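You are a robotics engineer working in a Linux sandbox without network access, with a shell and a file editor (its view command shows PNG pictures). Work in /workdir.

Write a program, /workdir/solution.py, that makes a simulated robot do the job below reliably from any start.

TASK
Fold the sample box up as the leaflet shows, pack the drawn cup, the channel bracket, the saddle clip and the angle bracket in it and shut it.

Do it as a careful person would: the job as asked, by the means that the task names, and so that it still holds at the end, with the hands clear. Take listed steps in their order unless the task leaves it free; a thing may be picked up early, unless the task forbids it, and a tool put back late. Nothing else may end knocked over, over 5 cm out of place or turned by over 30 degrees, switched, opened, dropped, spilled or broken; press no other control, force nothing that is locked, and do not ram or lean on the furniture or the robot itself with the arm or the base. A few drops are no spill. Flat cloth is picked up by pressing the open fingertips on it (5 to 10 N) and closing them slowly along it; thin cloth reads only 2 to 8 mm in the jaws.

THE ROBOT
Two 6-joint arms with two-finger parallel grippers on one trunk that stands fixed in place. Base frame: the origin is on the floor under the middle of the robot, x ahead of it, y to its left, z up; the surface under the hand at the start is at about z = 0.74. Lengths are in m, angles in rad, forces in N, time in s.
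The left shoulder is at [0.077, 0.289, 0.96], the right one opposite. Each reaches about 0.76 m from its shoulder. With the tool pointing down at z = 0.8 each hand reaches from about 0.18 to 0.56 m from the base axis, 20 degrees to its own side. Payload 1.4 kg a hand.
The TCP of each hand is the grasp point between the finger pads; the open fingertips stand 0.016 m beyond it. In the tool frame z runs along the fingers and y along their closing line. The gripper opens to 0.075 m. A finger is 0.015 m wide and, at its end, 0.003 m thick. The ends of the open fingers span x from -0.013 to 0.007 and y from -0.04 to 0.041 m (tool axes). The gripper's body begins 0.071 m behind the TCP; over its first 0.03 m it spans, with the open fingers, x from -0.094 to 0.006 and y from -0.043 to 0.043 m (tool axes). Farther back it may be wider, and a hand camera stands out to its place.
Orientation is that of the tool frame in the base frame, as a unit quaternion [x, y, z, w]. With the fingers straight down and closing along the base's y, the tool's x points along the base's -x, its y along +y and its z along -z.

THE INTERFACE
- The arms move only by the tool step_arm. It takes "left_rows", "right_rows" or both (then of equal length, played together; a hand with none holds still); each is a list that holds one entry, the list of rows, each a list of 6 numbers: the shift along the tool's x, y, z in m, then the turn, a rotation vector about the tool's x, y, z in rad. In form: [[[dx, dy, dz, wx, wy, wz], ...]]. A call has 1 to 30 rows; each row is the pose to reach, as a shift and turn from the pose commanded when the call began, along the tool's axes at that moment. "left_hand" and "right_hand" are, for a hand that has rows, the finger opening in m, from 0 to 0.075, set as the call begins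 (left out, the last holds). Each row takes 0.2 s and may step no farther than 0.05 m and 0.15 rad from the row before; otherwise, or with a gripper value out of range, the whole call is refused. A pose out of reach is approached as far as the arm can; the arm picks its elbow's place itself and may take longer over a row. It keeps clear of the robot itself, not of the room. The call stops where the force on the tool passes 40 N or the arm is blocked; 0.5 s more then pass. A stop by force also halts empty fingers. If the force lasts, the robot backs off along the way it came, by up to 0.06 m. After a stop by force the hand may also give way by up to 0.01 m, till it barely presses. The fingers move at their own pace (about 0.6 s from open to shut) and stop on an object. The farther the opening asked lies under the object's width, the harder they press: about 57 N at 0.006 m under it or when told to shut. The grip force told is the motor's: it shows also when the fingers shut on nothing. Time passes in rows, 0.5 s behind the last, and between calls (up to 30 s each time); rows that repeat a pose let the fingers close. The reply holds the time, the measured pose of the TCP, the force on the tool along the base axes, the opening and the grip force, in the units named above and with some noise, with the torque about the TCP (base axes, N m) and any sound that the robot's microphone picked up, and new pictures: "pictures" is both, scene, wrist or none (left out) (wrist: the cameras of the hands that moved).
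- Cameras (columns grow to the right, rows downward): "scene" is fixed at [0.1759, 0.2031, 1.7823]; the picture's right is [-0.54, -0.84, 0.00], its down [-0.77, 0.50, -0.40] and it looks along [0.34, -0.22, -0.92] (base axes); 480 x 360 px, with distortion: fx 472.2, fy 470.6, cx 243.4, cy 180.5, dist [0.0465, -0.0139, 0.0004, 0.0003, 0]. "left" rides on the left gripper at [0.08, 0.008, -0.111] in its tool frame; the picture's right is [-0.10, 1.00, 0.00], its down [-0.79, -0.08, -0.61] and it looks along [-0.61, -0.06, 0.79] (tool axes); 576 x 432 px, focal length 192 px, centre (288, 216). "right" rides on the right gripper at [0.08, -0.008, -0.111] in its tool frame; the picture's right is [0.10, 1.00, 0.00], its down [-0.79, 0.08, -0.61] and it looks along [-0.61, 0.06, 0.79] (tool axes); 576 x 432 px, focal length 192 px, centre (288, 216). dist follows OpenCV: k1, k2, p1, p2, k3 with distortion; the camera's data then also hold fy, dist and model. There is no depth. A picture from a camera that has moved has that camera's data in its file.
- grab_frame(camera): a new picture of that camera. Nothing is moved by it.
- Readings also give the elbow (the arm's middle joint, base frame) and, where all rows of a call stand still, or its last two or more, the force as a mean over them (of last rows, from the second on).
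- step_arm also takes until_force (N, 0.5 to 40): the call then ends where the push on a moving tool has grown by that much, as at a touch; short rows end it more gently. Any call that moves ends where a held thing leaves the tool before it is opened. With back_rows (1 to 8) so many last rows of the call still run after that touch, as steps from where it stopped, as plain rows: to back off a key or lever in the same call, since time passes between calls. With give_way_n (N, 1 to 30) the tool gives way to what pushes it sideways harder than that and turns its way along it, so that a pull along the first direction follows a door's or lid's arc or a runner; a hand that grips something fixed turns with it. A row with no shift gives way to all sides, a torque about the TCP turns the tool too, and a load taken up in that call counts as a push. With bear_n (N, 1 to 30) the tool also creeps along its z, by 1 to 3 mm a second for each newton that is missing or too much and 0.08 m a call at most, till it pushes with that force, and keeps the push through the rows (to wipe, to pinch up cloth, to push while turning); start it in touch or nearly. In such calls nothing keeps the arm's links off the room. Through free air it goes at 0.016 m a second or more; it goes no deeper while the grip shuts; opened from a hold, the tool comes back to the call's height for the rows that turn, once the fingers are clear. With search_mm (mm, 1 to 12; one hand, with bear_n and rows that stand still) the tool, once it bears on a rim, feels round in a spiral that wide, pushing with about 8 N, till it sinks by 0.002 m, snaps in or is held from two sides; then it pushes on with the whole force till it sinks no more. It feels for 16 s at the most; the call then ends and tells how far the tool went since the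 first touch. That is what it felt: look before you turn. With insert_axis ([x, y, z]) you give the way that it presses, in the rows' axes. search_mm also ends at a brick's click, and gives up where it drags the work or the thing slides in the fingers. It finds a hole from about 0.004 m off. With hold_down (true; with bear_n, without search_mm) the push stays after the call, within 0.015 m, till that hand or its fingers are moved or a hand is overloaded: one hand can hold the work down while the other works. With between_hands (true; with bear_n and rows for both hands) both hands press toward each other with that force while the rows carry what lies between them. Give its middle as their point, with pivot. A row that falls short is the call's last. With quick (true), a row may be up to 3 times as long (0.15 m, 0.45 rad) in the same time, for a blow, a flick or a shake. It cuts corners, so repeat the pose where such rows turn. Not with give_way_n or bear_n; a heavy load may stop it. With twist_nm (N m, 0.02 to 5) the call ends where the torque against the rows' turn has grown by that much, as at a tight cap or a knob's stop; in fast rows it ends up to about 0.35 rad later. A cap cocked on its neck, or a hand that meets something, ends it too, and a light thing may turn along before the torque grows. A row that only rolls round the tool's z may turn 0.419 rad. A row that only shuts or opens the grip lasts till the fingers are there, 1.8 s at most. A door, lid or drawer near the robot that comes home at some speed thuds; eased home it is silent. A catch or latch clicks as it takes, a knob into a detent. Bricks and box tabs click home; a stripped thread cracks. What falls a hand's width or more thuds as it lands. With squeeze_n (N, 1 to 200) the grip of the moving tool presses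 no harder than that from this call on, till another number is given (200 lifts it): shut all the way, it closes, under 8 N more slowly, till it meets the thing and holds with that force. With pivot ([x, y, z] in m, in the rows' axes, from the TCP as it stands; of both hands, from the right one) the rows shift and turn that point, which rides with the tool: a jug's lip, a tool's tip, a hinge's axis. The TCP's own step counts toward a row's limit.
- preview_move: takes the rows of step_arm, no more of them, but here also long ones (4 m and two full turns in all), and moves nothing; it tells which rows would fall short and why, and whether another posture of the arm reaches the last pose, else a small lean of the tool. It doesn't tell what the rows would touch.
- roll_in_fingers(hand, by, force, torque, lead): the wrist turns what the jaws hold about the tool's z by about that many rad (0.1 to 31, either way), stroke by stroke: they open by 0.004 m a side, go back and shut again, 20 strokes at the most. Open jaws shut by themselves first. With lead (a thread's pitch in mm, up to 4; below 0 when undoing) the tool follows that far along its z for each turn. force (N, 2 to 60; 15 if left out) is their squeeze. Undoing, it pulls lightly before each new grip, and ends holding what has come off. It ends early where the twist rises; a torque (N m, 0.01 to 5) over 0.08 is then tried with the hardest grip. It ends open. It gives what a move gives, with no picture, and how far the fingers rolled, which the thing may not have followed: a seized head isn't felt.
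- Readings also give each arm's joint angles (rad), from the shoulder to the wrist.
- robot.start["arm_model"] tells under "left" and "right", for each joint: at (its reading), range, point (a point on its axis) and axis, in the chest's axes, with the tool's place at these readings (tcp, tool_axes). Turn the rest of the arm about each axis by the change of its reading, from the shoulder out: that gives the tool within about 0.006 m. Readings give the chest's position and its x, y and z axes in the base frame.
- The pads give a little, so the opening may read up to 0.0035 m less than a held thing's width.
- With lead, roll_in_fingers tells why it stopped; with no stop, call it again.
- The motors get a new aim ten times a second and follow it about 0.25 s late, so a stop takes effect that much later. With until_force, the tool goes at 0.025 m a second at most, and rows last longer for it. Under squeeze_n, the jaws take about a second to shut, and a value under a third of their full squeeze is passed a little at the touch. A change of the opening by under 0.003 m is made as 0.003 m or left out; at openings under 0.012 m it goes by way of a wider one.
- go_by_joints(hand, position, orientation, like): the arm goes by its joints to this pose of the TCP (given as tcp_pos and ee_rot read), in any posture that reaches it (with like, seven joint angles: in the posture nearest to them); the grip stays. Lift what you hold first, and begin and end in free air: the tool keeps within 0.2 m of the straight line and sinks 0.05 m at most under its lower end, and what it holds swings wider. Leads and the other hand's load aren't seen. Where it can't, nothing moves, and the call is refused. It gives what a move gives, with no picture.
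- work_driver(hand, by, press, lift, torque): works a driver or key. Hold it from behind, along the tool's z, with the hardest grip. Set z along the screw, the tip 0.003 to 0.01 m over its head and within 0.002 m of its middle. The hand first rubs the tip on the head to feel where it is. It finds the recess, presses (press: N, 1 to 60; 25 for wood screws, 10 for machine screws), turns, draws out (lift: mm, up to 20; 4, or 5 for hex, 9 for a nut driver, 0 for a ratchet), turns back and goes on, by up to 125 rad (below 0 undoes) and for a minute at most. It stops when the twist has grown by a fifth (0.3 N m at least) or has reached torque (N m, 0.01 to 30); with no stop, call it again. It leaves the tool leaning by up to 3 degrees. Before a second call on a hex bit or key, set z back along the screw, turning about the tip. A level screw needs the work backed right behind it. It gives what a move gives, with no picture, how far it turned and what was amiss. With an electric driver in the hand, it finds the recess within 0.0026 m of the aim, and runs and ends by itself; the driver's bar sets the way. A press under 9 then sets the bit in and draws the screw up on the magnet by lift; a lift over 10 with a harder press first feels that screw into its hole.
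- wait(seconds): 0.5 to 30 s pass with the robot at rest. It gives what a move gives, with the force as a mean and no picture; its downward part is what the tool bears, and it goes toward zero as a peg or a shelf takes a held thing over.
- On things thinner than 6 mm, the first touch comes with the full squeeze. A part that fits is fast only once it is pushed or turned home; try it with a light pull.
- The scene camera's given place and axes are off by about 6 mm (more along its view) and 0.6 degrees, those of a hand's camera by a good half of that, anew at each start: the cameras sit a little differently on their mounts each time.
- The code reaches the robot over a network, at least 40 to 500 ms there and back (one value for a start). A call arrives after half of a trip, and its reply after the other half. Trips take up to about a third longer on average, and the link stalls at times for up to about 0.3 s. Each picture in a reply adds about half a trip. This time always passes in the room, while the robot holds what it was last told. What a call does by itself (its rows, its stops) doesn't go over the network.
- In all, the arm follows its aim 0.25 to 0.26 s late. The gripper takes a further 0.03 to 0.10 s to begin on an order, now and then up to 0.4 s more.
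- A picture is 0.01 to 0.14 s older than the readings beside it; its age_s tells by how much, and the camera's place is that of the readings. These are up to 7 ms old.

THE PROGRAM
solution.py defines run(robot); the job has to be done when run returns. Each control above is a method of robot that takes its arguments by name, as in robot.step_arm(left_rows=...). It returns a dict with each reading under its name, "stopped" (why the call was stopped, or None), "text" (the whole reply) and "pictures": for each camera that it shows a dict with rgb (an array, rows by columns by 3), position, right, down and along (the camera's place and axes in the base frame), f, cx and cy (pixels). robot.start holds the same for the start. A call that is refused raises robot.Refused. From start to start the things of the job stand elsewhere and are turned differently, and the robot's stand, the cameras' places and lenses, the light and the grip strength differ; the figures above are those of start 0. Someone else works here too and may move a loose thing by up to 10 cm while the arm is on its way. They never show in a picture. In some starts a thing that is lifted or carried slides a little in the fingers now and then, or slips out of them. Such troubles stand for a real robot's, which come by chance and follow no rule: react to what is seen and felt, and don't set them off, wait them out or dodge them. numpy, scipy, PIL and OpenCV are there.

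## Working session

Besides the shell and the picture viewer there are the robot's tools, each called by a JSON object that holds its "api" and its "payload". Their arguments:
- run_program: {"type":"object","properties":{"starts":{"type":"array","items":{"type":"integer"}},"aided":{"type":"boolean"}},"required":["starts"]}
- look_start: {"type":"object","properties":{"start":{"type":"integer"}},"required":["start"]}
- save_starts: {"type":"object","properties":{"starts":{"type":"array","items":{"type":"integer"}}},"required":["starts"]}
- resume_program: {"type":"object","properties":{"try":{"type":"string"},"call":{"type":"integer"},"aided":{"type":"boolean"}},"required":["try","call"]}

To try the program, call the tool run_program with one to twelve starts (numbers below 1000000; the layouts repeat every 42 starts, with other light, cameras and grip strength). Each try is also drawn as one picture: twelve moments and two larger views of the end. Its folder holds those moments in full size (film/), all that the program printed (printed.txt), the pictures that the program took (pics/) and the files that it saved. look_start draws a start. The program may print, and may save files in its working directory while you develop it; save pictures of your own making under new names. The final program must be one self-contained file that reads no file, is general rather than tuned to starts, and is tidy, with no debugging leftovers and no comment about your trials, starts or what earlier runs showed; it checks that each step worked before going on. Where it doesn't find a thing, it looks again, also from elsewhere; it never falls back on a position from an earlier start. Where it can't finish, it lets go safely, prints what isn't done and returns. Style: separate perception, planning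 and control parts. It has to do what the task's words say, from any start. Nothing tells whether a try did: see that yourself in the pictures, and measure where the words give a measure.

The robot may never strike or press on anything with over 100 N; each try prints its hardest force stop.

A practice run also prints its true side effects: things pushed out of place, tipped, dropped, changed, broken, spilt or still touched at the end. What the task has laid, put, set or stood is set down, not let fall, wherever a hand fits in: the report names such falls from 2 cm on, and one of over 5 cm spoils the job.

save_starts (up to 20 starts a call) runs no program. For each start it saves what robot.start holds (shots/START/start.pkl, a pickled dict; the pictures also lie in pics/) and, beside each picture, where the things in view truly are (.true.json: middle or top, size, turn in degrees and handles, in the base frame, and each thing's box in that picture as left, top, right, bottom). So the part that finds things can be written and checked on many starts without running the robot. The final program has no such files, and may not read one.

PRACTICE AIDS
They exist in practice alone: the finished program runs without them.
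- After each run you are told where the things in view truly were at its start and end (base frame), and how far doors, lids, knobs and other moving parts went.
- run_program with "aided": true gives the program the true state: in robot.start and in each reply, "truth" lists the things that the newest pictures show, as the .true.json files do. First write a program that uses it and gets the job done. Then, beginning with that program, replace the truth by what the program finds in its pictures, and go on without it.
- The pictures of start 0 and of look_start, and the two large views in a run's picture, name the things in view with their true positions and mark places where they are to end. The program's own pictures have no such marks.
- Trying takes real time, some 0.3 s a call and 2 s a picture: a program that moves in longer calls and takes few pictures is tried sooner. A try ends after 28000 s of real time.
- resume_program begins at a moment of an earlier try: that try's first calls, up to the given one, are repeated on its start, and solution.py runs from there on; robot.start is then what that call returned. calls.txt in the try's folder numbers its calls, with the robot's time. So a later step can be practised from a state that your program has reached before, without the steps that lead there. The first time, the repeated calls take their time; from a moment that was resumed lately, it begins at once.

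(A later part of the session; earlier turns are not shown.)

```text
start 26: the program ran to its end; ended at 1695 s after 946 calls; force stops 0; side effects: none; picture: runs/064_start26/film.png
truly, at the start (base frame, m): sample box middle [0.497, -0.02, 0.741], turned -5.0 degrees; drawn cup middle [0.75, -0.249, 0.749], turned 161.0 degrees; sample box inside top [0.497, -0.018, 0.743], turned -5.0 degrees; channel bracket middle [0.559, -0.299, 0.749], turned -158.0 degrees; saddle clip middle [0.648, 0.365, 0.749], turned 42.0 degrees; angle bracket middle [0.416, 0.321, 0.749], turned 168.0 degrees; sample box lid flap middle [0.522, 0.286, 0.741], turned to 0.0 degrees (shut 90.0, open 0.0); sample box left lid wing middle [0.413, 0.2, 0.741], turned to 0.0 degrees (shut 90.0, open 0.0); sample box inner wall middle [0.484, -0.184, 0.741], turned to -0.0 degrees (shut 90.0, open 0.0); sample box lid middle [0.514, 0.188, 0.741], turned to 0.0 degrees (shut 90.0, open 0.0)
truly, at the end (base frame, m): sample box middle [0.391, -0.024, 0.741], turned -1.0 degrees; channel bracket middle [0.358, -0.047, 0.752], turned -52.0 degrees; sample box wall top middle [0.39, -0.103, 0.792], turned to 94.0 degrees (shut 90.0, open 0.0); sample box front wall middle [0.39, -0.106, 0.767], turned to 89.5 degrees (shut 90.0, open 0.0); sample box inner wall middle [0.39, -0.099, 0.767], turned to 85.1 degrees (shut 90.0, open 0.0); sample box lid flap middle [0.39, -0.095, 0.769], turned to 86.6 degrees (shut 90.0, open 0.0); sample box left back ear middle [0.334, 0.054, 0.767], turned to 90.0 degrees (shut 90.0, open 0.0); sample box back wall middle [0.392, 0.058, 0.767], turned to 87.6 degrees (shut 90.0, open 0.0); sample box left side middle [0.305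, -0.023, 0.767], turned to 89.8 degrees (shut 90.0, open 0.0); sample box left lid wing middle [0.31, -0.019, 0.772], turned to 90.7 degrees (shut 90.0, open 0.0); sample box lid middle [0.391, -0.017, 0.791], turned to 93.2 degrees (shut 90.0, open 0.0)
truly, parts that move: sample box lid flap turns from 90 (shut) to 0 (open) degrees: 0 at the start, 0 to 114 on the way, 86.6 at the end; sample box left lid wing turns from 90 (shut) to 0 (open) degrees: 0 at the start, 0 to 168 on the way, 90.7 at the end; sample box inner wall turns from 90 (shut) to 0 (open) degrees: -0 at the start, -0 to 110.4 on the way, 85.1 at the end; sample box lid turns from 90 (shut) to 0 (open) degrees: 0 at the start, -1.6 to 93.2 on the way, 93.2 at the end; sample box left back ear turns from 90 (shut) to 0 (open) degrees: 0 at the start, -12.6 to 161.2 on the way, 90 at the end; sample box back wall turns from 90 (shut) to 0 (open) degrees: -0 at the start, -1.3 to 90.6 on the way, 87.6 at the end; sample box right lid wing turns from 90 (shut) to 0 (open) degrees: 0 at the start, 0 to 172 on the way, 99.7 at the end; sample box left front ear turns from 90 (shut) to 0 (open) degrees: -0 at the start, -12.7 to 152 on the way, 89.6 at the end
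Trying to fold up the sides: stopped in row 15 (right hand): the arm was blocked; the commanded pose is now the measured one
The box is folded, packed and shut.

start 16: the program ran to its end; ended at 1727 s after 899 calls; force stops 0; side effects: none; picture: runs/064_start16/film.png
truly, at the start (base frame, m): sample box middle [0.454, -0.006, 0.741], turned -19.0 degrees; drawn cup middle [0.5, -0.422, 0.749], turned -174.0 degrees; sample box inside top [0.455, -0.004, 0.743], turned -19.0 degrees; channel bracket middle [0.759, -0.227, 0.749], turned 162.0 degrees; saddle clip middle [0.362, 0.239, 0.749], turned 50.0 degrees; angle bracket middle [0.706, 0.214, 0.749], turned 105.0 degrees; sample box left back ear middle [0.382, 0.131, 0.741], turned to 0.0 degrees (shut 90.0, open 0.0); sample box left lid wing middle [0.425, 0.228, 0.741], turned to 0.0 degrees (shut 90.0, open 0.0); sample box left front ear middle [0.314, -0.072, 0.741], turned to -0.0 degrees (shut 90.0, open 0.0); sample box left side middle [0.348, 0.03, 0.741], turned to 0.0 degrees (shut 90.0, open 0.0); sample box inner wall middle [0.402, -0.162, 0.741], turned to -0.0 degrees (shut 90.0, open 0.0); sample box wall top middle [0.411, -0.135, 0.741], turned to -0.0 degrees (shut 90.0, open 0.0); sample box back wall middle [0.488, 0.096, 0.741], turned to -0.0 degrees (shut 90.0, open 0.0); sample box front wall middle [0.42, -0.107, 0.741], turned to -0.0 degrees (shut 90.0, open 0.0); sample box lid middle [0.521, 0.193, 0.741], turned to 0.0 degrees (shut 90.0, open 0.0); sample box lid flap middle [0.552, 0.285, 0.741], turned to 0.0 degrees (shut 90.0, open 0.0)
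truly, at the end (base frame, m): sample box middle [0.376, -0.025, 0.741], turned 1.0 degrees; sample box inside top [0.376, -0.024, 0.743], turned 1.0 degrees; channel bracket middle [0.347, -0.048, 0.752], turned 130.0 degrees; sample box wall top middle [0.377, -0.104, 0.792], turned to 94.0 degrees (shut 90.0, open 0.0); sample box front wall middle [0.377, -0.107, 0.767], turned to 89.5 degrees (shut 90.0, open 0.0); sample box inner wall middle [0.377, -0.1, 0.767], turned to 85.1 degrees (shut 90.0, open 0.0); sample box lid flap middle [0.377, -0.096, 0.768], turned to 86.1 degrees (shut 90.0, open 0.0); sample box left back ear middle [0.317, 0.052, 0.767], turned to 90.0 degrees (shut 90.0, open 0.0); sample box back wall middle [0.375, 0.057, 0.767], turned to 87.6 degrees (shut 90.0, open 0.0); sample box left side middle [0.29, -0.026, 0.767], turned to 89.8 degrees (shut 90.0, open 0.0); sample box left lid wing middle [0.294, -0.022, 0.771], turned to 90.9 degrees (shut 90.0, open 0.0); sample box lid middle [0.376, -0.018, 0.791], turned to 93.6 degrees (shut 90.0, open 0.0)
truly, parts that move: sample box left back ear turns from 90 (shut) to 0 (open) degrees: 0 at the start, -13.1 to 161.2 on the way, 90 at the end; sample box left lid wing turns from 90 (shut) to 0 (open) degrees: 0 at the start, 0 to 169.2 on the way, 90.9 at the end; sample box left front ear turns from 90 (shut) to 0 (open) degrees: -0 at the start, -13.1 to 150.7 on the way, 90.5 at the end; sample box left side turns from 90 (shut) to 0 (open) degrees: 0 at the start, 0 to 140.9 on the way, 89.8 at the end; sample box inner wall turns from 90 (shut) to 0 (open) degrees: -0 at the start, -0.9 to 109.9 on the way, 85.1 at the end; sample box wall top turns from 90 (shut) to 0 (open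) degrees: -0 at the start, -0.1 to 98.1 on the way, 94 at the end; sample box back wall turns from 90 (shut) to 0 (open) degrees: -0 at the start, -0.6 to 90.6 on the way, 87.6 at the end; sample box front wall turns from 90 (shut) to 0 (open) degrees: -0 at the start, -0.3 to 91.6 on the way, 89.5 at the end
Trying to fold the wings and the flap: stopped in row 15 (left hand): the arm was blocked (hand on something outside); the commanded pose is now the measured one
The box is folded, packed and shut.

start 4: the program ran to its end; ended at 1483 s after 901 calls; force stops 0; side effects: none; picture: runs/064_start4/film.png
truly, at the start (base frame, m): sample box middle [0.488, -0.12, 0.741], turned -2.0 degrees; drawn cup middle [0.499, -0.363, 0.749], turned -177.0 degrees; sample box inside top [0.488, -0.118, 0.743], turned -2.0 degrees; channel bracket middle [0.309, -0.272, 0.749], turned -98.0 degrees; saddle clip middle [0.516, 0.275, 0.749], turned -124.0 degrees; angle bracket middle [0.361, 0.212, 0.749], turned 74.0 degrees; sample box left lid wing middle [0.395, 0.097, 0.741], turned to 0.0 degrees (shut 90.0, open 0.0); sample box left back ear middle [0.38, -0.008, 0.741], turned to 0.0 degrees (shut 90.0, open 0.0); sample box left front ear middle [0.371, -0.222, 0.741], turned to -0.0 degrees (shut 90.0, open 0.0); sample box left side middle [0.375, -0.115, 0.741], turned to 0.0 degrees (shut 90.0, open 0.0); sample box lid middle [0.496, 0.09, 0.741], turned to 0.0 degrees (shut 90.0, open 0.0); sample box lid flap middle [0.5, 0.187, 0.741], turned to 0.0 degrees (shut 90.0, open 0.0); sample box back wall middle [0.492, -0.012, 0.741], turned to -0.0 degrees (shut 90.0, open 0.0); sample box front wall middle [0.483, -0.227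, 0.741], turned to -0.0 degrees (shut 90.0, open 0.0); sample box wall top middle [0.482, -0.256, 0.741], turned to -0.0 degrees (shut 90.0, open 0.0); sample box inner wall middle [0.481, -0.284, 0.741], turned to -0.0 degrees (shut 90.0, open 0.0)
truly, at the end (base frame, m): sample box middle [0.373, -0.012, 0.741], turned 3.0 degrees; channel bracket middle [0.34, -0.04, 0.752], turned -56.0 degrees; sample box wall top middle [0.377, -0.091, 0.792], turned to 94.6 degrees (shut 90.0, open 0.0); sample box front wall middle [0.377, -0.094, 0.767], turned to 89.5 degrees (shut 90.0, open 0.0); sample box inner wall middle [0.377, -0.087, 0.767], turned to 84.6 degrees (shut 90.0, open 0.0); sample box lid flap middle [0.377, -0.083, 0.767], turned to 85.9 degrees (shut 90.0, open 0.0); sample box left back ear middle [0.311, 0.063, 0.767], turned to 90.0 degrees (shut 90.0, open 0.0); sample box back wall middle [0.369, 0.07, 0.767], turned to 87.7 degrees (shut 90.0, open 0.0); sample box left side middle [0.286, -0.017, 0.767], turned to 89.8 degrees (shut 90.0, open 0.0); sample box left lid wing middle [0.291, -0.012, 0.771], turned to 90.8 degrees (shut 90.0, open 0.0); sample box lid middle [0.373, -0.005, 0.79], turned to 93.9 degrees (shut 90.0, open 0.0)
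truly, parts that move: sample box left lid wing turns from 90 (shut) to 0 (open) degrees: 0 at the start, 0 to 167.8 on the way, 90.8 at the end; sample box left back ear turns from 90 (shut) to 0 (open) degrees: 0 at the start, -20 to 160.8 on the way, 90 at the end; sample box left front ear turns from 90 (shut) to 0 (open) degrees: -0 at the start, -20.1 to 150.9 on the way, 89.6 at the end; sample box left side turns from 90 (shut) to 0 (open) degrees: 0 at the start, 0 to 143.5 on the way, 89.8 at the end; sample box lid turns from 90 (shut) to 0 (open) degrees: 0 at the start, -1.5 to 93.9 on the way, 93.9 at the end; sample box lid flap turns from 90 (shut) to 0 (open) degrees: 0 at the start, 0 to 114 on the way, 85.9 at the end; sample box back wall turns from 90 (shut) to 0 (open) degrees: -0 at the start, -1.3 to 90.5 on the way, 87.7 at the end; sample box front wall turns from 90 (shut) to 0 (open) degrees: -0 at the start, -0.3 to 91.8 on the way, 89.5 at the end
Trying to fold the wings and the flap: stopped in row 15 (left hand): the arm was blocked (hand on something outside); the commanded pose is now the measured one
The box is folded, packed and shut.

start 7: the program ran to its end; ended at 1521 s after 918 calls; force stops 0; side effects: none; picture: runs/064_start7/film.png
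truly, at the start (base frame, m): sample box middle [0.414, 0.081, 0.741], turned 1.0 degrees; drawn cup middle [0.404, -0.189, 0.749], turned -3.0 degrees; sample box inside top [0.414, 0.083, 0.743], turned 1.0 degrees; channel bracket middle [0.488, -0.298, 0.749], turned -145.0 degrees; saddle clip middle [0.367, 0.525, 0.749], turned -111.0 degrees; angle bracket middle [0.537, 0.422, 0.749], turned -6.0 degrees; sample box left lid wing middle [0.311, 0.293, 0.741], turned to 0.0 degrees (shut 90.0, open 0.0); sample box left front ear middle [0.303, -0.027, 0.741], turned to -0.0 degrees (shut 90.0, open 0.0); sample box lid middle [0.412, 0.291, 0.741], turned to 0.0 degrees (shut 90.0, open 0.0); sample box left back ear middle [0.301, 0.187, 0.741], turned to 0.0 degrees (shut 90.0, open 0.0); sample box inner wall middle [0.416, -0.083, 0.741], turned to -0.0 degrees (shut 90.0, open 0.0); sample box wall top middle [0.416, -0.055, 0.741], turned to -0.0 degrees (shut 90.0, open 0.0); sample box front wall middle [0.415, -0.026, 0.741], turned to -0.0 degrees (shut 90.0, open 0.0); sample box back wall middle [0.413, 0.189, 0.741], turned to -0.0 degrees (shut 90.0, open 0.0); sample box lid flap middle [0.411, 0.388, 0.741], turned to 0.0 degrees (shut 90.0, open 0.0); sample box left side middle [0.302, 0.08, 0.741], turned to 0.0 degrees (shut 90.0, open 0.0)
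truly, at the end (base frame, m): sample box middle [0.377, -0.03, 0.741], turned 0.0 degrees; channel bracket middle [0.343, -0.056, 0.752], turned -54.0 degrees; sample box wall top middle [0.377, -0.109, 0.792], turned to 93.7 degrees (shut 90.0, open 0.0); sample box front wall middle [0.377, -0.112, 0.767], turned to 89.5 degrees (shut 90.0, open 0.0); sample box inner wall middle [0.377, -0.105, 0.767], turned to 85.5 degrees (shut 90.0, open 0.0); sample box lid flap middle [0.377, -0.101, 0.768], turned to 86.2 degrees (shut 90.0, open 0.0); sample box left back ear middle [0.319, 0.048, 0.767], turned to 90.0 degrees (shut 90.0, open 0.0); sample box back wall middle [0.377, 0.052, 0.767], turned to 87.6 degrees (shut 90.0, open 0.0); sample box left side middle [0.29, -0.031, 0.767], turned to 89.8 degrees (shut 90.0, open 0.0); sample box left lid wing middle [0.295, -0.026, 0.771], turned to 90.6 degrees (shut 90.0, open 0.0); sample box lid middle [0.377, -0.023, 0.791], turned to 93.5 degrees (shut 90.0, open 0.0)
truly, parts that move: sample box left lid wing turns from 90 (shut) to 0 (open) degrees: 0 at the start, 0 to 171 on the way, 90.6 at the end; sample box left front ear turns from 90 (shut) to 0 (open) degrees: -0 at the start, -17.5 to 151.8 on the way, 89.6 at the end; sample box lid turns from 90 (shut) to 0 (open) degrees: 0 at the start, -1.4 to 93.5 on the way, 93.5 at the end; sample box left back ear turns from 90 (shut) to 0 (open) degrees: 0 at the start, -17.5 to 161.5 on the way, 90 at the end; sample box inner wall turns from 90 (shut) to 0 (open) degrees: -0 at the start, -0.8 to 108.7 on the way, 85.5 at the end; sample box wall top turns from 90 (shut) to 0 (open) degrees: -0 at the start, -0.2 to 98.2 on the way, 93.7 at the end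; sample box front wall turns from 90 (shut) to 0 (open) degrees: -0 at the start, -0.3 to 91.8 on the way, 89.5 at the end; sample box back wall turns from 90 (shut) to 0 (open) degrees: -0 at the start, -1.1 to 90.5 on the way, 87.6 at the end
Trying to fold up the sides: stopped in row 15 (right hand): the arm was blocked; the commanded pose is now the measured one
Trying to fold the wings and the flap: stopped in row 15 (left hand): the arm was blocked (hand on something outside); the commanded pose is now the measured one
The box is folded, packed and shut.

start 11: the program ran to its end; ended at 1411 s after 826 calls; force stops 0; side effects: none; picture: runs/064_start11/film.png
truly, at the start (base frame, m): sample box middle [0.284, 0.043, 0.741], turned 162.0 degrees; drawn cup middle [0.419, -0.363, 0.749], turned -38.0 degrees; sample box inside top [0.284, 0.041, 0.743], turned 162.0 degrees; channel bracket middle [0.396, -0.21, 0.749], turned -126.0 degrees; saddle clip middle [0.239, 0.316, 0.749], turned -31.0 degrees; angle bracket middle [0.34, 0.436, 0.749], turned -22.0 degrees; sample box left back ear middle [0.358, -0.093, 0.741], turned to 0.0 degrees (shut 90.0, open 0.0); sample box left lid wing middle [0.315, -0.191, 0.741], turned to 0.0 degrees (shut 90.0, open 0.0); sample box back wall middle [0.251, -0.059, 0.741], turned to -0.0 degrees (shut 90.0, open 0.0); sample box lid middle [0.219, -0.156, 0.741], turned to -0.0 degrees (shut 90.0, open 0.0); sample box front wall middle [0.318, 0.145, 0.741], turned to -0.0 degrees (shut 90.0, open 0.0); sample box wall top middle [0.327, 0.172, 0.741], turned to -0.0 degrees (shut 90.0, open 0.0); sample box inner wall middle [0.336, 0.199, 0.741], turned to -0.0 degrees (shut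 90.0, open 0.0); sample box left side middle [0.391, 0.008, 0.741], turned to -0.0 degrees (shut 90.0, open 0.0); sample box right front ear middle [0.212, 0.18, 0.741], turned to -0.0 degrees (shut 90.0, open 0.0); sample box left front ear middle [0.424, 0.11, 0.741], turned to -0.0 degrees (shut 90.0, open 0.0)
truly, at the end (base frame, m): sample box middle [0.387, 0.015, 0.741], turned 179.0 degrees; sample box inside top [0.387, 0.013, 0.743], turned 179.0 degrees; sample box wall top middle [0.388, 0.093, 0.792], turned to 91.2 degrees (shut 90.0, open 0.0); sample box front wall middle [0.388, 0.096, 0.767], turned to 89.4 degrees (shut 90.0, open 0.0); sample box inner wall middle [0.388, 0.089, 0.767], turned to 88.0 degrees (shut 90.0, open 0.0); sample box lid flap middle [0.388, 0.086, 0.765], turned to 88.1 degrees (shut 90.0, open 0.0); sample box right back ear middle [0.328, -0.063, 0.767], turned to 89.8 degrees (shut 90.0, open 0.0); sample box back wall middle [0.386, -0.067, 0.767], turned to 90.3 degrees (shut 90.0, open 0.0); sample box right side middle [0.3, 0.016, 0.767], turned to 89.5 degrees (shut 90.0, open 0.0); sample box right lid wing middle [0.305, 0.013, 0.769], turned to 90.9 degrees (shut 90.0, open 0.0); sample box lid middle [0.387, 0.01, 0.789], turned to 92.2 degrees (shut 90.0, open 0.0)
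truly, parts that move: sample box left back ear turns from 90 (shut) to 0 (open) degrees: 0 at the start, -16.7 to 160.2 on the way, 89.8 at the end; sample box left lid wing turns from 90 (shut) to 0 (open) degrees: 0 at the start, 0 to 172 on the way, 99.7 at the end; sample box back wall turns from 90 (shut) to 0 (open) degrees: -0 at the start, -0.5 to 90.6 on the way, 90.3 at the end; sample box lid turns from 90 (shut) to 0 (open) degrees: -0 at the start, -1.3 to 92.2 on the way, 92.2 at the end; sample box front wall turns from 90 (shut) to 0 (open) degrees: -0 at the start, -0.3 to 92.5 on the way, 89.4 at the end; sample box wall top turns from 90 (shut) to 0 (open) degrees: -0 at the start, -0.2 to 97.1 on the way, 91.2 at the end; sample box inner wall turns from 90 (shut) to 0 (open) degrees: -0 at the start, -0 to 112.7 on the way, 88 at the end; sample box left side turns from 90 (shut) to 0 (open) degrees: -0 at the start, -0 to 142.3 on the way, 89.5 at the end
Trying to fold up the sides: stopped in row 15 (left hand): the arm was blocked; the commanded pose is now the measured one
The box is folded, packed and shut.

start 18: the program ran to its end; ended at 1774 s after 902 calls; force stops 1, the hardest at 40 N; side effects: none; picture: runs/064_start18/film.png
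truly, at the start (base frame, m): sample box middle [0.455, 0.038, 0.741], turned -8.0 degrees; drawn cup middle [0.653, -0.024, 0.749], turned -57.0 degrees; sample box inside top [0.455, 0.039, 0.743], turned -8.0 degrees; channel bracket middle [0.504, -0.272, 0.749], turned -71.0 degrees; saddle clip middle [0.345, 0.394, 0.749], turned 53.0 degrees; angle bracket middle [0.54, 0.604, 0.749], turned 112.0 degrees; sample box left lid wing middle [0.384, 0.262, 0.741], turned to 0.0 degrees (shut 90.0, open 0.0); sample box left back ear middle [0.359, 0.159, 0.741], turned to 0.0 degrees (shut 90.0, open 0.0); sample box lid middle [0.485, 0.245, 0.741], turned to 0.0 degrees (shut 90.0, open 0.0); sample box back wall middle [0.47, 0.144, 0.741], turned to -0.0 degrees (shut 90.0, open 0.0); sample box left side middle [0.344, 0.053, 0.741], turned to 0.0 degrees (shut 90.0, open 0.0); sample box lid flap middle [0.498, 0.341, 0.741], turned to 0.0 degrees (shut 90.0, open 0.0); sample box right lid wing middle [0.586, 0.234, 0.741], turned to 0.0 degrees (shut 90.0, open 0.0); sample box inner wall middle [0.432, -0.125, 0.741], turned to -0.0 degrees (shut 90.0, open 0.0); sample box right back ear middle [0.581, 0.127, 0.741], turned to 0.0 degrees (shut 90.0, open 0.0); sample box left front ear middle [0.329, -0.053, 0.741], turned to -0.0 degrees (shut 90.0, open 0.0)
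truly, at the end (base frame, m): sample box middle [0.379, -0.025, 0.741], turned 2.0 degrees; sample box inside top [0.379, -0.023, 0.743], turned 2.0 degrees; channel bracket middle [0.347, -0.048, 0.752], turned -55.0 degrees; sample box wall top middle [0.382, -0.103, 0.792], turned to 93.5 degrees (shut 90.0, open 0.0); sample box front wall middle [0.382, -0.107, 0.767], turned to 89.5 degrees (shut 90.0, open 0.0); sample box inner wall middle [0.381, -0.1, 0.767], turned to 85.7 degrees (shut 90.0, open 0.0); sample box lid flap middle [0.381, -0.095, 0.767], turned to 85.8 degrees (shut 90.0, open 0.0); sample box left back ear middle [0.319, 0.052, 0.767], turned to 90.0 degrees (shut 90.0, open 0.0); sample box back wall middle [0.377, 0.058, 0.767], turned to 87.7 degrees (shut 90.0, open 0.0); sample box left side middle [0.293, -0.027, 0.767], turned to 89.7 degrees (shut 90.0, open 0.0); sample box left lid wing middle [0.298, -0.023, 0.771], turned to 91.5 degrees (shut 90.0, open 0.0); sample box lid middle [0.379, -0.018, 0.79], turned to 94.0 degrees (shut 90.0, open 0.0)
truly, parts that move: sample box left lid wing turns from 90 (shut) to 0 (open) degrees: 0 at the start, 0 to 170.3 on the way, 91.5 at the end; sample box left back ear turns from 90 (shut) to 0 (open) degrees: 0 at the start, -15.6 to 160.6 on the way, 90 at the end; sample box lid turns from 90 (shut) to 0 (open) degrees: 0 at the start, -1.6 to 94 on the way, 94 at the end; sample box back wall turns from 90 (shut) to 0 (open) degrees: -0 at the start, -1 to 90.5 on the way, 87.7 at the end; sample box left side turns from 90 (shut) to 0 (open) degrees: 0 at the start, 0 to 142 on the way, 89.7 at the end; sample box lid flap turns from 90 (shut) to 0 (open) degrees: 0 at the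 start, 0 to 113.8 on the way, 85.8 at the end; sample box right lid wing turns from 90 (shut) to 0 (open) degrees: 0 at the start, 0 to 172 on the way, 101.2 at the end; sample box inner wall turns from 90 (shut) to 0 (open) degrees: -0 at the start, -0.8 to 112.4 on the way, 85.7 at the end
Trying to fold up the sides: stopped in row 15 (right hand): the arm was blocked (hand on something outside); the commanded pose is now the measured one
Trying to turn in the front ears: stopped in row 2 (left hand): the force on the tool passed its limit at 40 N (the readings are from after the stop); the commanded pose is now the measured one
Trying to fold the wings and the flap: stopped in row 15 (left hand): the arm was blocked (hand on something outside); the commanded pose is now the measured one
The box is folded, packed and shut.

start 23: the program ran to its end; ended at 1695 s after 1034 calls; force stops 0; side effects: none; picture: runs/064_start23/film.png
truly, at the start (base frame, m): sample box middle [0.451, 0.016, 0.741], turned 173.0 degrees; drawn cup middle [0.51, -0.348, 0.749], turned 27.0 degrees; sample box inside top [0.451, 0.014, 0.743], turned 173.0 degrees; channel bracket middle [0.627, -0.213, 0.749], turned 52.0 degrees; saddle clip middle [0.708, 0.313, 0.749], turned -62.0 degrees; angle bracket middle [0.541, 0.335, 0.749], turned -41.0 degrees; sample box lid flap middle [0.412, -0.288, 0.741], turned to 0.0 degrees (shut 90.0, open 0.0); sample box right lid wing middle [0.323, -0.182, 0.741], turned to 0.0 degrees (shut 90.0, open 0.0); sample box lid middle [0.424, -0.192, 0.741], turned to 0.0 degrees (shut 90.0, open 0.0); sample box left lid wing middle [0.525, -0.208, 0.741], turned to 0.0 degrees (shut 90.0, open 0.0); sample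 box inner wall middle [0.473, 0.179, 0.741], turned to -0.0 degrees (shut 90.0, open 0.0); sample box right front ear middle [0.354, 0.137, 0.741], turned to -0.0 degrees (shut 90.0, open 0.0)
truly, at the end (base frame, m): sample box middle [0.393, 0.014, 0.741], turned 178.0 degrees; sample box inside top [0.393, 0.012, 0.743], turned 178.0 degrees; sample box wall top middle [0.395, 0.093, 0.792], turned to 91.0 degrees (shut 90.0, open 0.0); sample box front wall middle [0.395, 0.096, 0.767], turned to 89.4 degrees (shut 90.0, open 0.0); sample box inner wall middle [0.395, 0.089, 0.767], turned to 88.2 degrees (shut 90.0, open 0.0); sample box lid flap middle [0.395, 0.085, 0.765], turned to 88.1 degrees (shut 90.0, open 0.0); sample box right back ear middle [0.332, -0.062, 0.767], turned to 89.8 degrees (shut 90.0, open 0.0); sample box back wall middle [0.39, -0.067, 0.767], turned to 90.3 degrees (shut 90.0, open 0.0); sample box right side middle [0.306, 0.017, 0.767], turned to 89.5 degrees (shut 90.0, open 0.0); sample box right lid wing middle [0.311, 0.014, 0.77], turned to 90.9 degrees (shut 90.0, open 0.0); sample box lid middle [0.393, 0.009, 0.789], turned to 92.1 degrees (shut 90.0, open 0.0)
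truly, parts that move: sample box lid flap turns from 90 (shut) to 0 (open) degrees: 0 at the start, 0 to 114 on the way, 88.1 at the end; sample box right lid wing turns from 90 (shut) to 0 (open) degrees: 0 at the start, 0 to 166.8 on the way, 90.9 at the end; sample box lid turns from 90 (shut) to 0 (open) degrees: 0 at the start, -1.4 to 92.1 on the way, 92.1 at the end; sample box left lid wing turns from 90 (shut) to 0 (open) degrees: 0 at the start, 0 to 172 on the way, 99.5 at the end; sample box inner wall turns from 90 (shut) to 0 (open) degrees: -0 at the start, -0.7 to 110.5 on the way, 88.2 at the end; sample box right front ear turns from 90 (shut) to 0 (open) degrees: -0 at the start, -13.3 to 151.4 on the way, 89.6 at the end; sample box wall top turns from 90 (shut) to 0 (open) degrees: -0 at the start, -0.1 to 97.1 on the way, 91 at the end; sample box front wall turns from 90 (shut) to 0 (open) degrees: -0 at the start, -0.2 to 91.6 on the way, 89.4 at the end
Trying to make room: the angle bracket is not to be found
Trying to fold up the sides: stopped in row 15 (left hand): the arm was blocked; the commanded pose is now the measured one
Trying to fold the wings and the flap: stopped in row 15 (right hand): the arm was blocked (hand on something outside); the commanded pose is now the measured one
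The box is folded, packed and shut.

start 31: the program ran to its end; ended at 1826 s after 930 calls; force stops 0; side effects: none; picture: runs/064_start31/film.png
truly, at the start (base frame, m): sample box middle [0.466, 0.073, 0.741], turned 13.0 degrees; drawn cup middle [0.4, -0.329, 0.749], turned 19.0 degrees; sample box inside top [0.466, 0.074, 0.743], turned 13.0 degrees; channel bracket middle [0.284, -0.233, 0.749], turned -25.0 degrees; saddle clip middle [0.249, 0.302, 0.749], turned 111.0 degrees; angle bracket middle [0.465, 0.457, 0.749], turned -88.0 degrees; sample box left back ear middle [0.333, 0.151, 0.741], turned to 0.0 degrees (shut 90.0, open 0.0); sample box left front ear middle [0.382, -0.058, 0.741], turned to -0.0 degrees (shut 90.0, open 0.0); sample box left lid wing middle [0.319, 0.256, 0.741], turned to 0.0 degrees (shut 90.0, open 0.0); sample box left side middle [0.357, 0.047, 0.741], turned to 0.0 degrees (shut 90.0, open 0.0); sample box back wall middle [0.442, 0.177, 0.741], turned to -0.0 degrees (shut 90.0, open 0.0); sample box lid middle [0.418, 0.276, 0.741], turned to 0.0 degrees (shut 90.0, open 0.0); sample box front wall middle [0.491, -0.032, 0.741], turned to -0.0 degrees (shut 90.0, open 0.0); sample box wall top middle [0.497, -0.06, 0.741], turned to -0.0 degrees (shut 90.0, open 0.0); sample box inner wall middle [0.504, -0.088, 0.741], turned to -0.0 degrees (shut 90.0, open 0.0); sample box lid flap middle [0.396, 0.371, 0.741], turned to 0.0 degrees (shut 90.0, open 0.0)
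truly, at the end (base frame, m): sample box middle [0.383, -0.016, 0.741], turned 1.0 degrees; channel bracket middle [0.349, -0.041, 0.752], turned -26.0 degrees; sample box wall top middle [0.385, -0.094, 0.792], turned to 93.9 degrees (shut 90.0, open 0.0); sample box front wall middle [0.385, -0.098, 0.767], turned to 89.5 degrees (shut 90.0, open 0.0); sample box inner wall middle [0.384, -0.091, 0.767], turned to 85.3 degrees (shut 90.0, open 0.0); sample box lid flap middle [0.384, -0.086, 0.769], turned to 86.3 degrees (shut 90.0, open 0.0); sample box left back ear middle [0.323, 0.061, 0.767], turned to 90.0 degrees (shut 90.0, open 0.0); sample box back wall middle [0.381, 0.067, 0.767], turned to 87.6 degrees (shut 90.0, open 0.0); sample box left side middle [0.296, -0.018, 0.767], turned to 89.7 degrees (shut 90.0, open 0.0); sample box left lid wing middle [0.301, -0.014, 0.771], turned to 91.0 degrees (shut 90.0, open 0.0); sample box lid middle [0.383, -0.009, 0.791], turned to 93.4 degrees (shut 90.0, open 0.0)
truly, parts that move: sample box left back ear turns from 90 (shut) to 0 (open) degrees: 0 at the start, -14.3 to 161.1 on the way, 90 at the end; sample box left front ear turns from 90 (shut) to 0 (open) degrees: -0 at the start, -14.3 to 151.2 on the way, 89.6 at the end; sample box left lid wing turns from 90 (shut) to 0 (open) degrees: 0 at the start, 0 to 167.1 on the way, 91 at the end; sample box left side turns from 90 (shut) to 0 (open) degrees: 0 at the start, 0 to 141.5 on the way, 89.7 at the end; sample box back wall turns from 90 (shut) to 0 (open) degrees: -0 at the start, -1 to 90.6 on the way, 87.6 at the end; sample box lid turns from 90 (shut) to 0 (open) degrees: 0 at the start, -2.8 to 93.4 on the way, 93.4 at the end; sample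 box front wall turns from 90 (shut) to 0 (open) degrees: -0 at the start, -0.2 to 91.8 on the way, 89.5 at the end; sample box wall top turns from 90 (shut) to 0 (open) degrees: -0 at the start, -0.2 to 98.4 on the way, 93.9 at the end
Trying to raise the back wall: the lid does not come up
The box is folded, packed and shut.

start 41: the program ran to its end; ended at 1691 s after 977 calls; force stops 0; side effects: none; picture: runs/064_start41/film.png
truly, at the start (base frame, m): sample box middle [0.457, 0.004, 0.741], turned -28.0 degrees; drawn cup middle [0.629, -0.256, 0.749], turned -53.0 degrees; sample box inside top [0.458, 0.005, 0.743], turned -28.0 degrees; channel bracket middle [0.704, -0.267, 0.749], turned -51.0 degrees; saddle clip middle [0.473, 0.388, 0.749], turned 76.0 degrees; angle bracket middle [0.587, 0.394, 0.749], turned -178.0 degrees; sample box left back ear middle [0.408, 0.151, 0.741], turned to 0.0 degrees (shut 90.0, open 0.0); sample box left side middle [0.358, 0.056, 0.741], turned to 0.0 degrees (shut 90.0, open 0.0); sample box left lid wing middle [0.467, 0.239, 0.741], turned to 0.0 degrees (shut 90.0, open 0.0); sample box back wall middle [0.508, 0.098, 0.741], turned to -0.0 degrees (shut 90.0, open 0.0); sample box lid middle [0.555, 0.189, 0.741], turned to 0.0 degrees (shut 90.0, open 0.0); sample box left front ear middle [0.308, -0.039, 0.741], turned to -0.0 degrees (shut 90.0, open 0.0); sample box lid flap middle [0.601, 0.275, 0.741], turned to 0.0 degrees (shut 90.0, open 0.0); sample box front wall middle [0.407, -0.091, 0.741], turned to -0.0 degrees (shut 90.0, open 0.0); sample box right back ear middle [0.606, 0.045, 0.741], turned to 0.0 degrees (shut 90.0, open 0.0); sample box right lid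 wing middle [0.647, 0.144, 0.741], turned to 0.0 degrees (shut 90.0, open 0.0)
truly, at the end (base frame, m): sample box middle [0.386, -0.029, 0.741], turned -1.0 degrees; sample box inside top [0.386, -0.027, 0.743], turned -1.0 degrees; channel bracket middle [0.349, -0.053, 0.752], turned -51.0 degrees; sample box wall top middle [0.385, -0.107, 0.792], turned to 93.1 degrees (shut 90.0, open 0.0); sample box front wall middle [0.385, -0.111, 0.767], turned to 89.5 degrees (shut 90.0, open 0.0); sample box inner wall middle [0.385, -0.103, 0.767], turned to 86.1 degrees (shut 90.0, open 0.0); sample box lid flap middle [0.385, -0.099, 0.768], turned to 86.2 degrees (shut 90.0, open 0.0); sample box left back ear middle [0.33, 0.051, 0.767], turned to 90.0 degrees (shut 90.0, open 0.0); sample box back wall middle [0.388, 0.054, 0.767], turned to 87.6 degrees (shut 90.0, open 0.0); sample box left side middle [0.3, -0.027, 0.767], turned to 89.6 degrees (shut 90.0, open 0.0); sample box left lid wing middle [0.305, -0.023, 0.771], turned to 90.8 degrees (shut 90.0, open 0.0); sample box lid middle [0.386, -0.022, 0.791], turned to 93.5 degrees (shut 90.0, open 0.0)
truly, parts that move: sample box left back ear turns from 90 (shut) to 0 (open) degrees: 0 at the start, -9.3 to 160.3 on the way, 90 at the end; sample box left side turns from 90 (shut) to 0 (open) degrees: 0 at the start, 0 to 139.1 on the way, 89.6 at the end; sample box left lid wing turns from 90 (shut) to 0 (open) degrees: 0 at the start, 0 to 169.4 on the way, 90.8 at the end; sample box back wall turns from 90 (shut) to 0 (open) degrees: -0 at the start, -1.3 to 90.5 on the way, 87.6 at the end; sample box lid turns from 90 (shut) to 0 (open) degrees: 0 at the start, -2.3 to 93.5 on the way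, 93.5 at the end; sample box left front ear turns from 90 (shut) to 0 (open) degrees: -0 at the start, -9.3 to 150.4 on the way, 89.6 at the end; sample box lid flap turns from 90 (shut) to 0 (open) degrees: 0 at the start, 0 to 114.4 on the way, 86.2 at the end; sample box front wall turns from 90 (shut) to 0 (open) degrees: -0 at the start, -0.2 to 93 on the way, 89.5 at the end
Trying to fold up the sides: stopped in row 15 (right hand): the arm was blocked; the commanded pose is now the measured one
Trying to fold the wings and the flap: stopped in row 15 (left hand): the arm was blocked (hand on something outside); the commanded pose is now the measured one
The box is folded, packed and shut.
```

```bash
cd /workdir && for s in 2 4 13 26; do echo "== $s"; grep -n -A14 "=== 9" runs/064_start$s/notes.txt | cut -c1-200; done; grep -h -i "click\|heard" runs/064_start{2,4}/notes.txt | cut -c1-150
```

```text
== 2
148:[923 t1631] === 9 shut the lid
149-[928 t1648] look r52 q0.91:140 at 389,-26,2 err 4,2,0 w2 ri=85(92) in=95(87) nw=100(90)
150-[937 t1661] look l41 q0.84:158 at 384,-29,2 err -1,-1,0 w1 ri=85(92) in=95(87) ba=42(43) li=8(7) nw=100(90)
151-[939 t1670] sweep 46
152-[950 t1686] look l42 q0.84:166 at 387,-33,2 err 2,-5,0 w1 ri=85(92) in=95(87) ba=87 li=48(45) nw=100(90)
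153-[950 t1686] straddle
154-[957 t1704] look r53 q0.94:153 at 387,-29,2 err 2,-1,0 w1 ri=85(92) in=95(87) li=67(65) nw=100(90)
155-[957 t1704] tuck_in
156-[974 t1741] look r54 q0.97:123 at 387,-28,2 err 2,2,0 w0 ri=85(92) in=95(87) li=90(92) fl=88(88) nw=92(90) fw=92(99)
157-[974 t1741] let_go
158-[980 t1751] PRINT The box is folded, packed and shut.
159-[980 t1751] cpu 132
== 4
136:[845 t1374] === 9 shut the lid
137-[850 t1387] look r47 q0.87:107 at 385,-17,1 err 2,2,0 w0 ri=85(95) in=95(85) nw=97(91)
138-[858 t1398] look l40 q0.88:155 at 382,-17,1 err -1,1,-0 w2 ri=85(95) in=95(85) ba=44(43) li=6(7) nw=97(91)
139-[860 t1407] sweep 46
140-[871 t1422] look l41 q0.84:165 at 383,-24,1 err 0,-6,0 w1 ri=85(95) in=95(84) ba=87 li=48(45) nw=97(91)
141-[871 t1422] straddle
142-[878 t1439] look r48 q0.83:138 at 385,-20,1 err 2,-1,-0 w1 ri=85(95) in=95(85) li=62(60) nw=97(91)
143-[878 t1439] tuck_in
144-[895 t1474] look r49 q0.95:118 at 383,-23,2 err 1,-0,0 w1 ri=85(95) in=95(85) li=90(94) fl=88(86) nw=92(91) fw=92(100)
145-[895 t1474] let_go
146-[901 t1483] PRINT The box is folded, packed and shut.
147-[901 t1483] cpu 90
== 13
139:[830 t1540] === 9 shut the lid
140-[834 t1550] look l47 q0.83:121 at 387,20,0 err 3,1,0 w1 ri=85(91) in=95(89)
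141-[843 t1564] look r40 q0.84:150 at 383,18,0 err -1,-0,0 w1 ri=85(91) in=95(88) ba=42(43) li=9(7) nw=99(90)
142-[845 t1574] sweep 46
143-[856 t1590] look r41 q0.83:164 at 386,23,-0 err 1,4,0 w1 ri=85(91) in=95(88) ba=88 li=48(46) nw=99(90)
144-[856 t1590] straddle
145-[863 t1608] look l48 q0.93:155 at 386,21,0 err 1,2,0 w1 ri=85(91) in=95(88) li=65(62) nw=99(90)
146-[863 t1608] tuck_in
147-[880 t1646] look l49 q0.97:112 at 385,20,-0 err 1,0,-0 w0 ri=85(91) in=95(88) li=90(92) fl=88(88) nw=92(90) fw=92(100)
148-[880 t1646] let_go
149-[886 t1657] PRINT The box is folded, packed and shut.
150-[886 t1657] cpu 89
== 26
143:[888 t1574] === 9 shut the lid
144-[893 t1589] look r52 q0.86:140 at 404,-18,0 err 2,2,-0 w3 ri=85(94) in=95(85) nw=98(91)
145-[903 t1606] look l40 q0.88:156 at 401,-21,0 err -1,-0,-0 w1 ri=85(94) in=95(85) ba=44 li=7(8) nw=98(91)
146-[905 t1616] sweep 46
147-[916 t1632] look l41 q0.83:162 at 403,-24,1 err 1,-3,0 w3 ri=85(94) in=95(85) ba=88 li=48(46) nw=98(91)
148-[916 t1632] straddle
149-[923 t1648] look r53 q0.81:150 at 402,-20,0 err -0,1,0 w2 ri=85(94) li=60(60) nw=98(91)
150-[923 t1648] tuck_in
151-[940 t1685] look r54 q0.90:118 at 401,-21,0 err 0,1,0 w2 ri=85(94) in=95(85) li=90(93) fl=88(87) nw=92(91) fw=92(100)
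152-[940 t1685] let_go
153-[946 t1695] PRINT The box is folded, packed and shut.
154-[946 t1695] cpu 94
[493 t865]    > heard: click, click
[424 t682]    > heard: click, click
```

```bash
cd /workdir && for s in 2 13 4; do echo "== $s"; grep -B4 -A3 "row 15" runs/064_start$s/notes.txt | cut -c1-170; done
```

```text
== 2
[172 t290] look l15 q0.91:78 at 384,-49,0 err 1,-1,1 w4
[182 t306] look r18 q0.97:97 at 383,-46,0 err 0,1,1 w1 fs=-2(0)
[182 t306] stroke 16 16 -3 -> True
[191 t326] stroke 24 16 -3
[199 t342]    > stopped in row 15 (right hand): the arm was blocked; the commanded pose is now the measured one
[199 t342] PRINT Trying to fold up the sides: stopped in row 15 (right hand): the arm was blocked; the commanded pose is now the measured one
[199 t342] let_go
[211 t367] look l16 q0.90:78 at 385,-49,0 err 1,-0,1 w5 fs=12(14)
[219 t382] look r19 q0.96:96 at 384,-47,-0 err 0,2,0 w1 fs=11(14)
--
[561 t997] look r39 q0.92:170 at 389,-151,-0 err 4,1,0 w2 ri=85(90) in=95(89)
[566 t1009] look l22 q0.95:120 at 384,-155,-0 err -1,-2,0 w2 ri=85(90) in=95(89) fw=-2(0)
[566 t1009] stroke 16 18 -3 -> True
[575 t1028] stroke 24 18 -3
[580 t1043]    > stopped in row 15 (left hand): the arm was blocked (hand on something outside); the commanded pose is now the measured one
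[580 t1043] PRINT Trying to fold the wings and the flap: stopped in row 15 (left hand): the arm was blocked (hand on something outside); the commanded pose is now the mea
[580 t1043] let_go
[593 t1068] look l23 q0.94:123 at 382,-155,-0 err -1,-3,1 w2 ri=85(90) in=95(89) fw=17(18)
[596 t1074] look l24 q0.95:170 at 384,-154,0 err 1,-1,1 w2 ri=85(90) fl=1(0)
== 13
[170 t311] look r15 q0.87:79 at 388,56,0 err 1,3,0 w5
[180 t329] look l17 q0.93:82 at 386,56,-0 err -1,3,-0 w3 fs=-3(0)
[180 t329] stroke 16 16 -3 -> True
[189 t349] stroke 24 16 -3
[194 t363]    > stopped in row 15 (left hand): the arm was blocked; the commanded pose is now the measured one
[194 t363] PRINT Trying to fold up the sides: stopped in row 15 (left hand): the arm was blocked; the commanded pose is now the measured one
[194 t363] let_go
[206 t388] look r16 q0.88:79 at 390,55,0 err 1,3,-1 w5 fs=12(16)
[215 t404] look l18 q0.90:82 at 389,56,0 err -1,4,-1 w3 fs=10(16)
--
[488 t905] look l34 q0.89:184 at 392,150,0 err 2,1,-1 w1 ri=85(90) in=95(89)
[493 t917] look r22 q0.89:111 at 388,151,1 err -2,3,-0 w2 ri=85(90) in=95(89) fw=-1(0)
[493 t917] stroke 16 18 -3 -> True
[499 t934] stroke 24 18 -3
[507 t951]    > stopped in row 15 (right hand): the arm was blocked (hand on something outside); the commanded pose is now the measured one
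[507 t951] PRINT Trying to fold the wings and the flap: stopped in row 15 (right hand): the arm was blocked (hand on something outside); the commanded pose is now the mea
[507 t951] let_go
[520 t976] look r23 q0.88:110 at 384,152,-0 err -1,2,-0 w2 ri=85(90) in=95(89) fw=21(19)
[523 t983] look r24 q0.89:172 at 388,151,-1 err 2,1,-1 w1 ri=85(90) fl=3(0)
== 4
[493 t809] look r34 q0.90:202 at 402,-149,0 err 2,-0,0 w2 ri=85(92) in=95(87)
[498 t820] look l22 q0.97:123 at 399,-151,0 err -1,-2,-0 w1 ri=85(92) in=95(87) fw=-1(0)
[498 t820] stroke 16 18 -3 -> True
[507 t838] stroke 24 18 -3
[512 t851]    > stopped in row 15 (left hand): the arm was blocked (hand on something outside); the commanded pose is now the measured one
[512 t851] PRINT Trying to fold the wings and the flap: stopped in row 15 (left hand): the arm was blocked (hand on something outside); the commanded pose is now the meas
[512 t851] let_go
[525 t874] look l23 q0.97:122 at 397,-152,1 err -1,-1,1 w1 ri=85(92) in=95(87) fw=22(20)
[528 t881] look l24 q0.94:172 at 399,-153,1 err 2,-2,1 w1 ri=85(92) fl=2(0)
```

```bash
cd /workdir && X=1 python3 tmp/lg.py 064_start2 r 182 200 rs; X=1 python3 tmp/lg.py 064_start2 l 566 581 rw;  X=1 python3 tmp/lg.py 064_start4 l 498 513 rw
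```

```text
183 s3 G 71,-55,23 at 70,-56,27 F 0,0,0 ft -7,-2,0 g74 rot 0,0,0 ap80 sl0.44 | 0
184 s1 G 71,-55,13 at 70,-54,15 F 0,0,0 ft 1,0,1 g74 rot 0,0,0 ap77 sl0.45 | 0
185 s1 G 71,-55,13 at 68,-57,13 F 0,0,0 ft -3,-1,0 g74 rot 0,0,0 ap78 sl0.45 | 0
186 s1 G 71,-55,13 at 73,-53,12 F 0,0,0 ft 2,2,0 g74 rot 0,0,0 ap77 sl0.44 | 0
187 s1 G 71,-55,13 at 67,-59,10 F 0,0,0 ft 3,2,0 g74 rot -1,1,0 ap79 sl0.45 | 0
188 s12 G 71,-55,3 at 71,-58,-2 F 0,0,-25 ft -2,1,27 g73 rot 1,2,0 ap77 sl0.47 | 0
189 s16 G 71,-55,3 at 65,-57,-3 F -3,0,-25 ft 5,0,23 g63 rot -1,0,0 ap75 sl0.82 | 8
190 s12 G 71,-55,3 at 64,-57,-2 F -3,0,-25 ft 5,0,20 g62 rot -1,0,0 ap70 sl0.99 | 23
191 s12 G 71,-55,33 at 72,-59,31 F 0,0,0 ft 1,0,-1 g74 rot 0,1,0 ap75 sl0.98 | 6
192 s4 G 71,-55,23 at 71,-56,24 F 0,0,0 ft -4,-1,0 g74 rot 0,0,0 ap80 sl0.42 | 6
193 s1 G 71,-55,13 at 73,-56,13 F 0,0,0 ft 2,0,1 g74 rot 0,0,0 ap78 sl0.43 | 6
194 s1 G 71,-55,13 at 70,-55,12 F 0,0,0 ft 5,1,0 g74 rot 0,0,0 ap77 sl0.45 | 6
195 s1 G 71,-55,13 at 68,-57,10 F 0,0,0 ft 5,2,0 g74 rot -1,0,0 ap78 sl0.45 | 6
196 s1 G 71,-55,13 at 71,-56,10 F 0,0,0 ft -2,-2,-1 g74 rot 0,0,0 ap78 sl0.45 | 6
197 s12 G 71,-55,3 at 70,-56,-2 F 0,0,-25 ft -4,0,25 g73 rot 1,1,0 ap76 sl0.47 | 6
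198 s16 G 71,-55,3 at 65,-54,-3 F -3,0,-25 ft 4,1,22 g63 rot -1,0,0 ap73 sl0.83 | 16
199 s15 G 71,-55,3 at 84,-54,4 F -3,0,-25 ft 1,-1,1 g44 rot 4,-1,0 ap63 sl0.98 STOP 14
200 s0 G 83,-53,4 at 76,-54,1 F 0,0,0 ft -1,-1,0 g24 rot -2,0,0 ap61 sl0.99 | 14
567 s2 G 64,249,23 at 63,253,21 F 0,0,0 ft -3,-1,2 g68 rot 0,0,0 ap423 sl0.53 | 0
568 s1 G 64,249,13 at 63,252,11 F 0,0,0 ft -6,4,1 g68 rot 0,0,0 ap425 sl0.54 | 0
569 s1 G 64,249,13 at 60,252,9 F 0,0,0 ft -6,3,0 g68 rot 1,0,0 ap424 sl0.53 | 0
570 s1 G 64,249,13 at 65,250,13 F 0,0,0 ft 3,-2,-1 g68 rot 0,0,0 ap424 sl0.51 | 0
571 s1 G 64,249,13 at 66,247,13 F 0,0,0 ft 4,-2,-1 g68 rot 0,0,0 ap422 sl0.51 | 0
572 s12 G 64,249,3 at 63,250,-1 F 0,0,-25 ft -4,0,27 g68 rot -1,1,0 ap419 sl0.53 | 0
573 s16 G 64,249,3 at 61,248,-2 F -3,0,-25 ft 4,-1,22 g59 rot 1,0,0 ap417 sl0.87 | 10
574 s12 G 64,249,3 at 62,248,-1 F -3,0,-25 ft 5,0,19 g56 rot 1,0,0 ap410 sl0.99 | 26
575 s12 G 64,249,33 at 66,250,33 F 0,0,0 ft -1,1,-1 g68 rot 0,1,0 ap404 sl0.99 | 8
576 s4 G 64,249,23 at 63,249,23 F 0,0,0 ft -6,2,1 g68 rot 0,0,0 ap419 sl0.51 | 8
577 s1 G 64,249,13 at 64,249,13 F 0,0,0 ft 0,0,1 g68 rot 0,0,0 ap423 sl0.51 | 8
578 s12 G 64,249,3 at 64,250,-1 F 0,0,-25 ft -6,1,26 g67 rot -1,1,1 ap421 sl0.54 | 8
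579 s16 G 64,249,3 at 61,249,-2 F -3,0,-25 ft 5,0,21 g58 rot 0,0,0 ap418 sl0.90 | 20
580 s15 G 64,249,3 at 75,247,3 F -3,0,-25 ft 1,0,1 g34 rot -3,-1,0 ap404 sl0.99 STOP 18
581 s0 G 74,246,3 at 66,248,0 F 0,0,0 ft 2,-1,0 g22 rot 2,0,0 ap404 sl1.00 | 18
499 s2 G 64,249,23 at 64,249,24 F 0,0,0 ft -6,3,0 g68 rot 0,0,0 ap429 sl0.39 | 0
500 s1 G 64,249,13 at 66,248,13 F 0,0,0 ft 0,-1,1 g68 rot 0,0,0 ap433 sl0.41 | 0
501 s1 G 64,249,13 at 59,251,10 F 0,0,0 ft -2,0,0 g68 rot 1,0,0 ap435 sl0.43 | 0
502 s1 G 64,249,13 at 67,249,13 F 0,0,0 ft -2,1,0 g68 rot 0,0,0 ap433 sl0.41 | 0
503 s1 G 64,249,13 at 63,251,13 F 0,0,0 ft 7,-3,-1 g68 rot 0,0,0 ap434 sl0.42 | 0
504 s12 G 64,249,3 at 60,255,1 F 0,0,-25 ft -5,-1,27 g67 rot 0,3,0 ap429 sl0.44 | 0
505 s16 G 64,249,3 at 59,254,0 F -3,0,-25 ft 6,-1,23 g63 rot 1,1,0 ap431 sl0.79 | 10
506 s12 G 64,249,3 at 57,255,0 F -3,0,-25 ft 4,1,20 g61 rot 2,1,0 ap426 sl0.96 | 27
507 s12 G 64,249,33 at 66,253,32 F 0,0,0 ft 0,2,-1 g68 rot 0,1,0 ap421 sl0.97 | 9
508 s4 G 64,249,23 at 63,249,25 F 0,0,0 ft -3,2,1 g68 rot 0,0,0 ap430 sl0.39 | 9
509 s1 G 64,249,13 at 64,249,13 F 0,0,0 ft -1,0,1 g68 rot 0,0,0 ap433 sl0.42 | 9
510 s12 G 64,249,3 at 63,251,1 F 0,0,-25 ft -9,1,27 g67 rot 0,1,1 ap431 sl0.43 | 9
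511 s16 G 64,249,3 at 62,251,0 F -3,0,-25 ft 5,0,24 g62 rot 1,0,1 ap430 sl0.79 | 20
512 s15 G 64,249,3 at 70,251,-1 F -3,0,-25 ft 1,-1,0 g36 rot -2,0,0 ap417 sl0.97 STOP 20
513 s0 G 69,250,-1 at 61,253,-4 F 0,0,0 ft 1,-1,0 g21 rot 2,0,0 ap418 sl0.97 | 20
```

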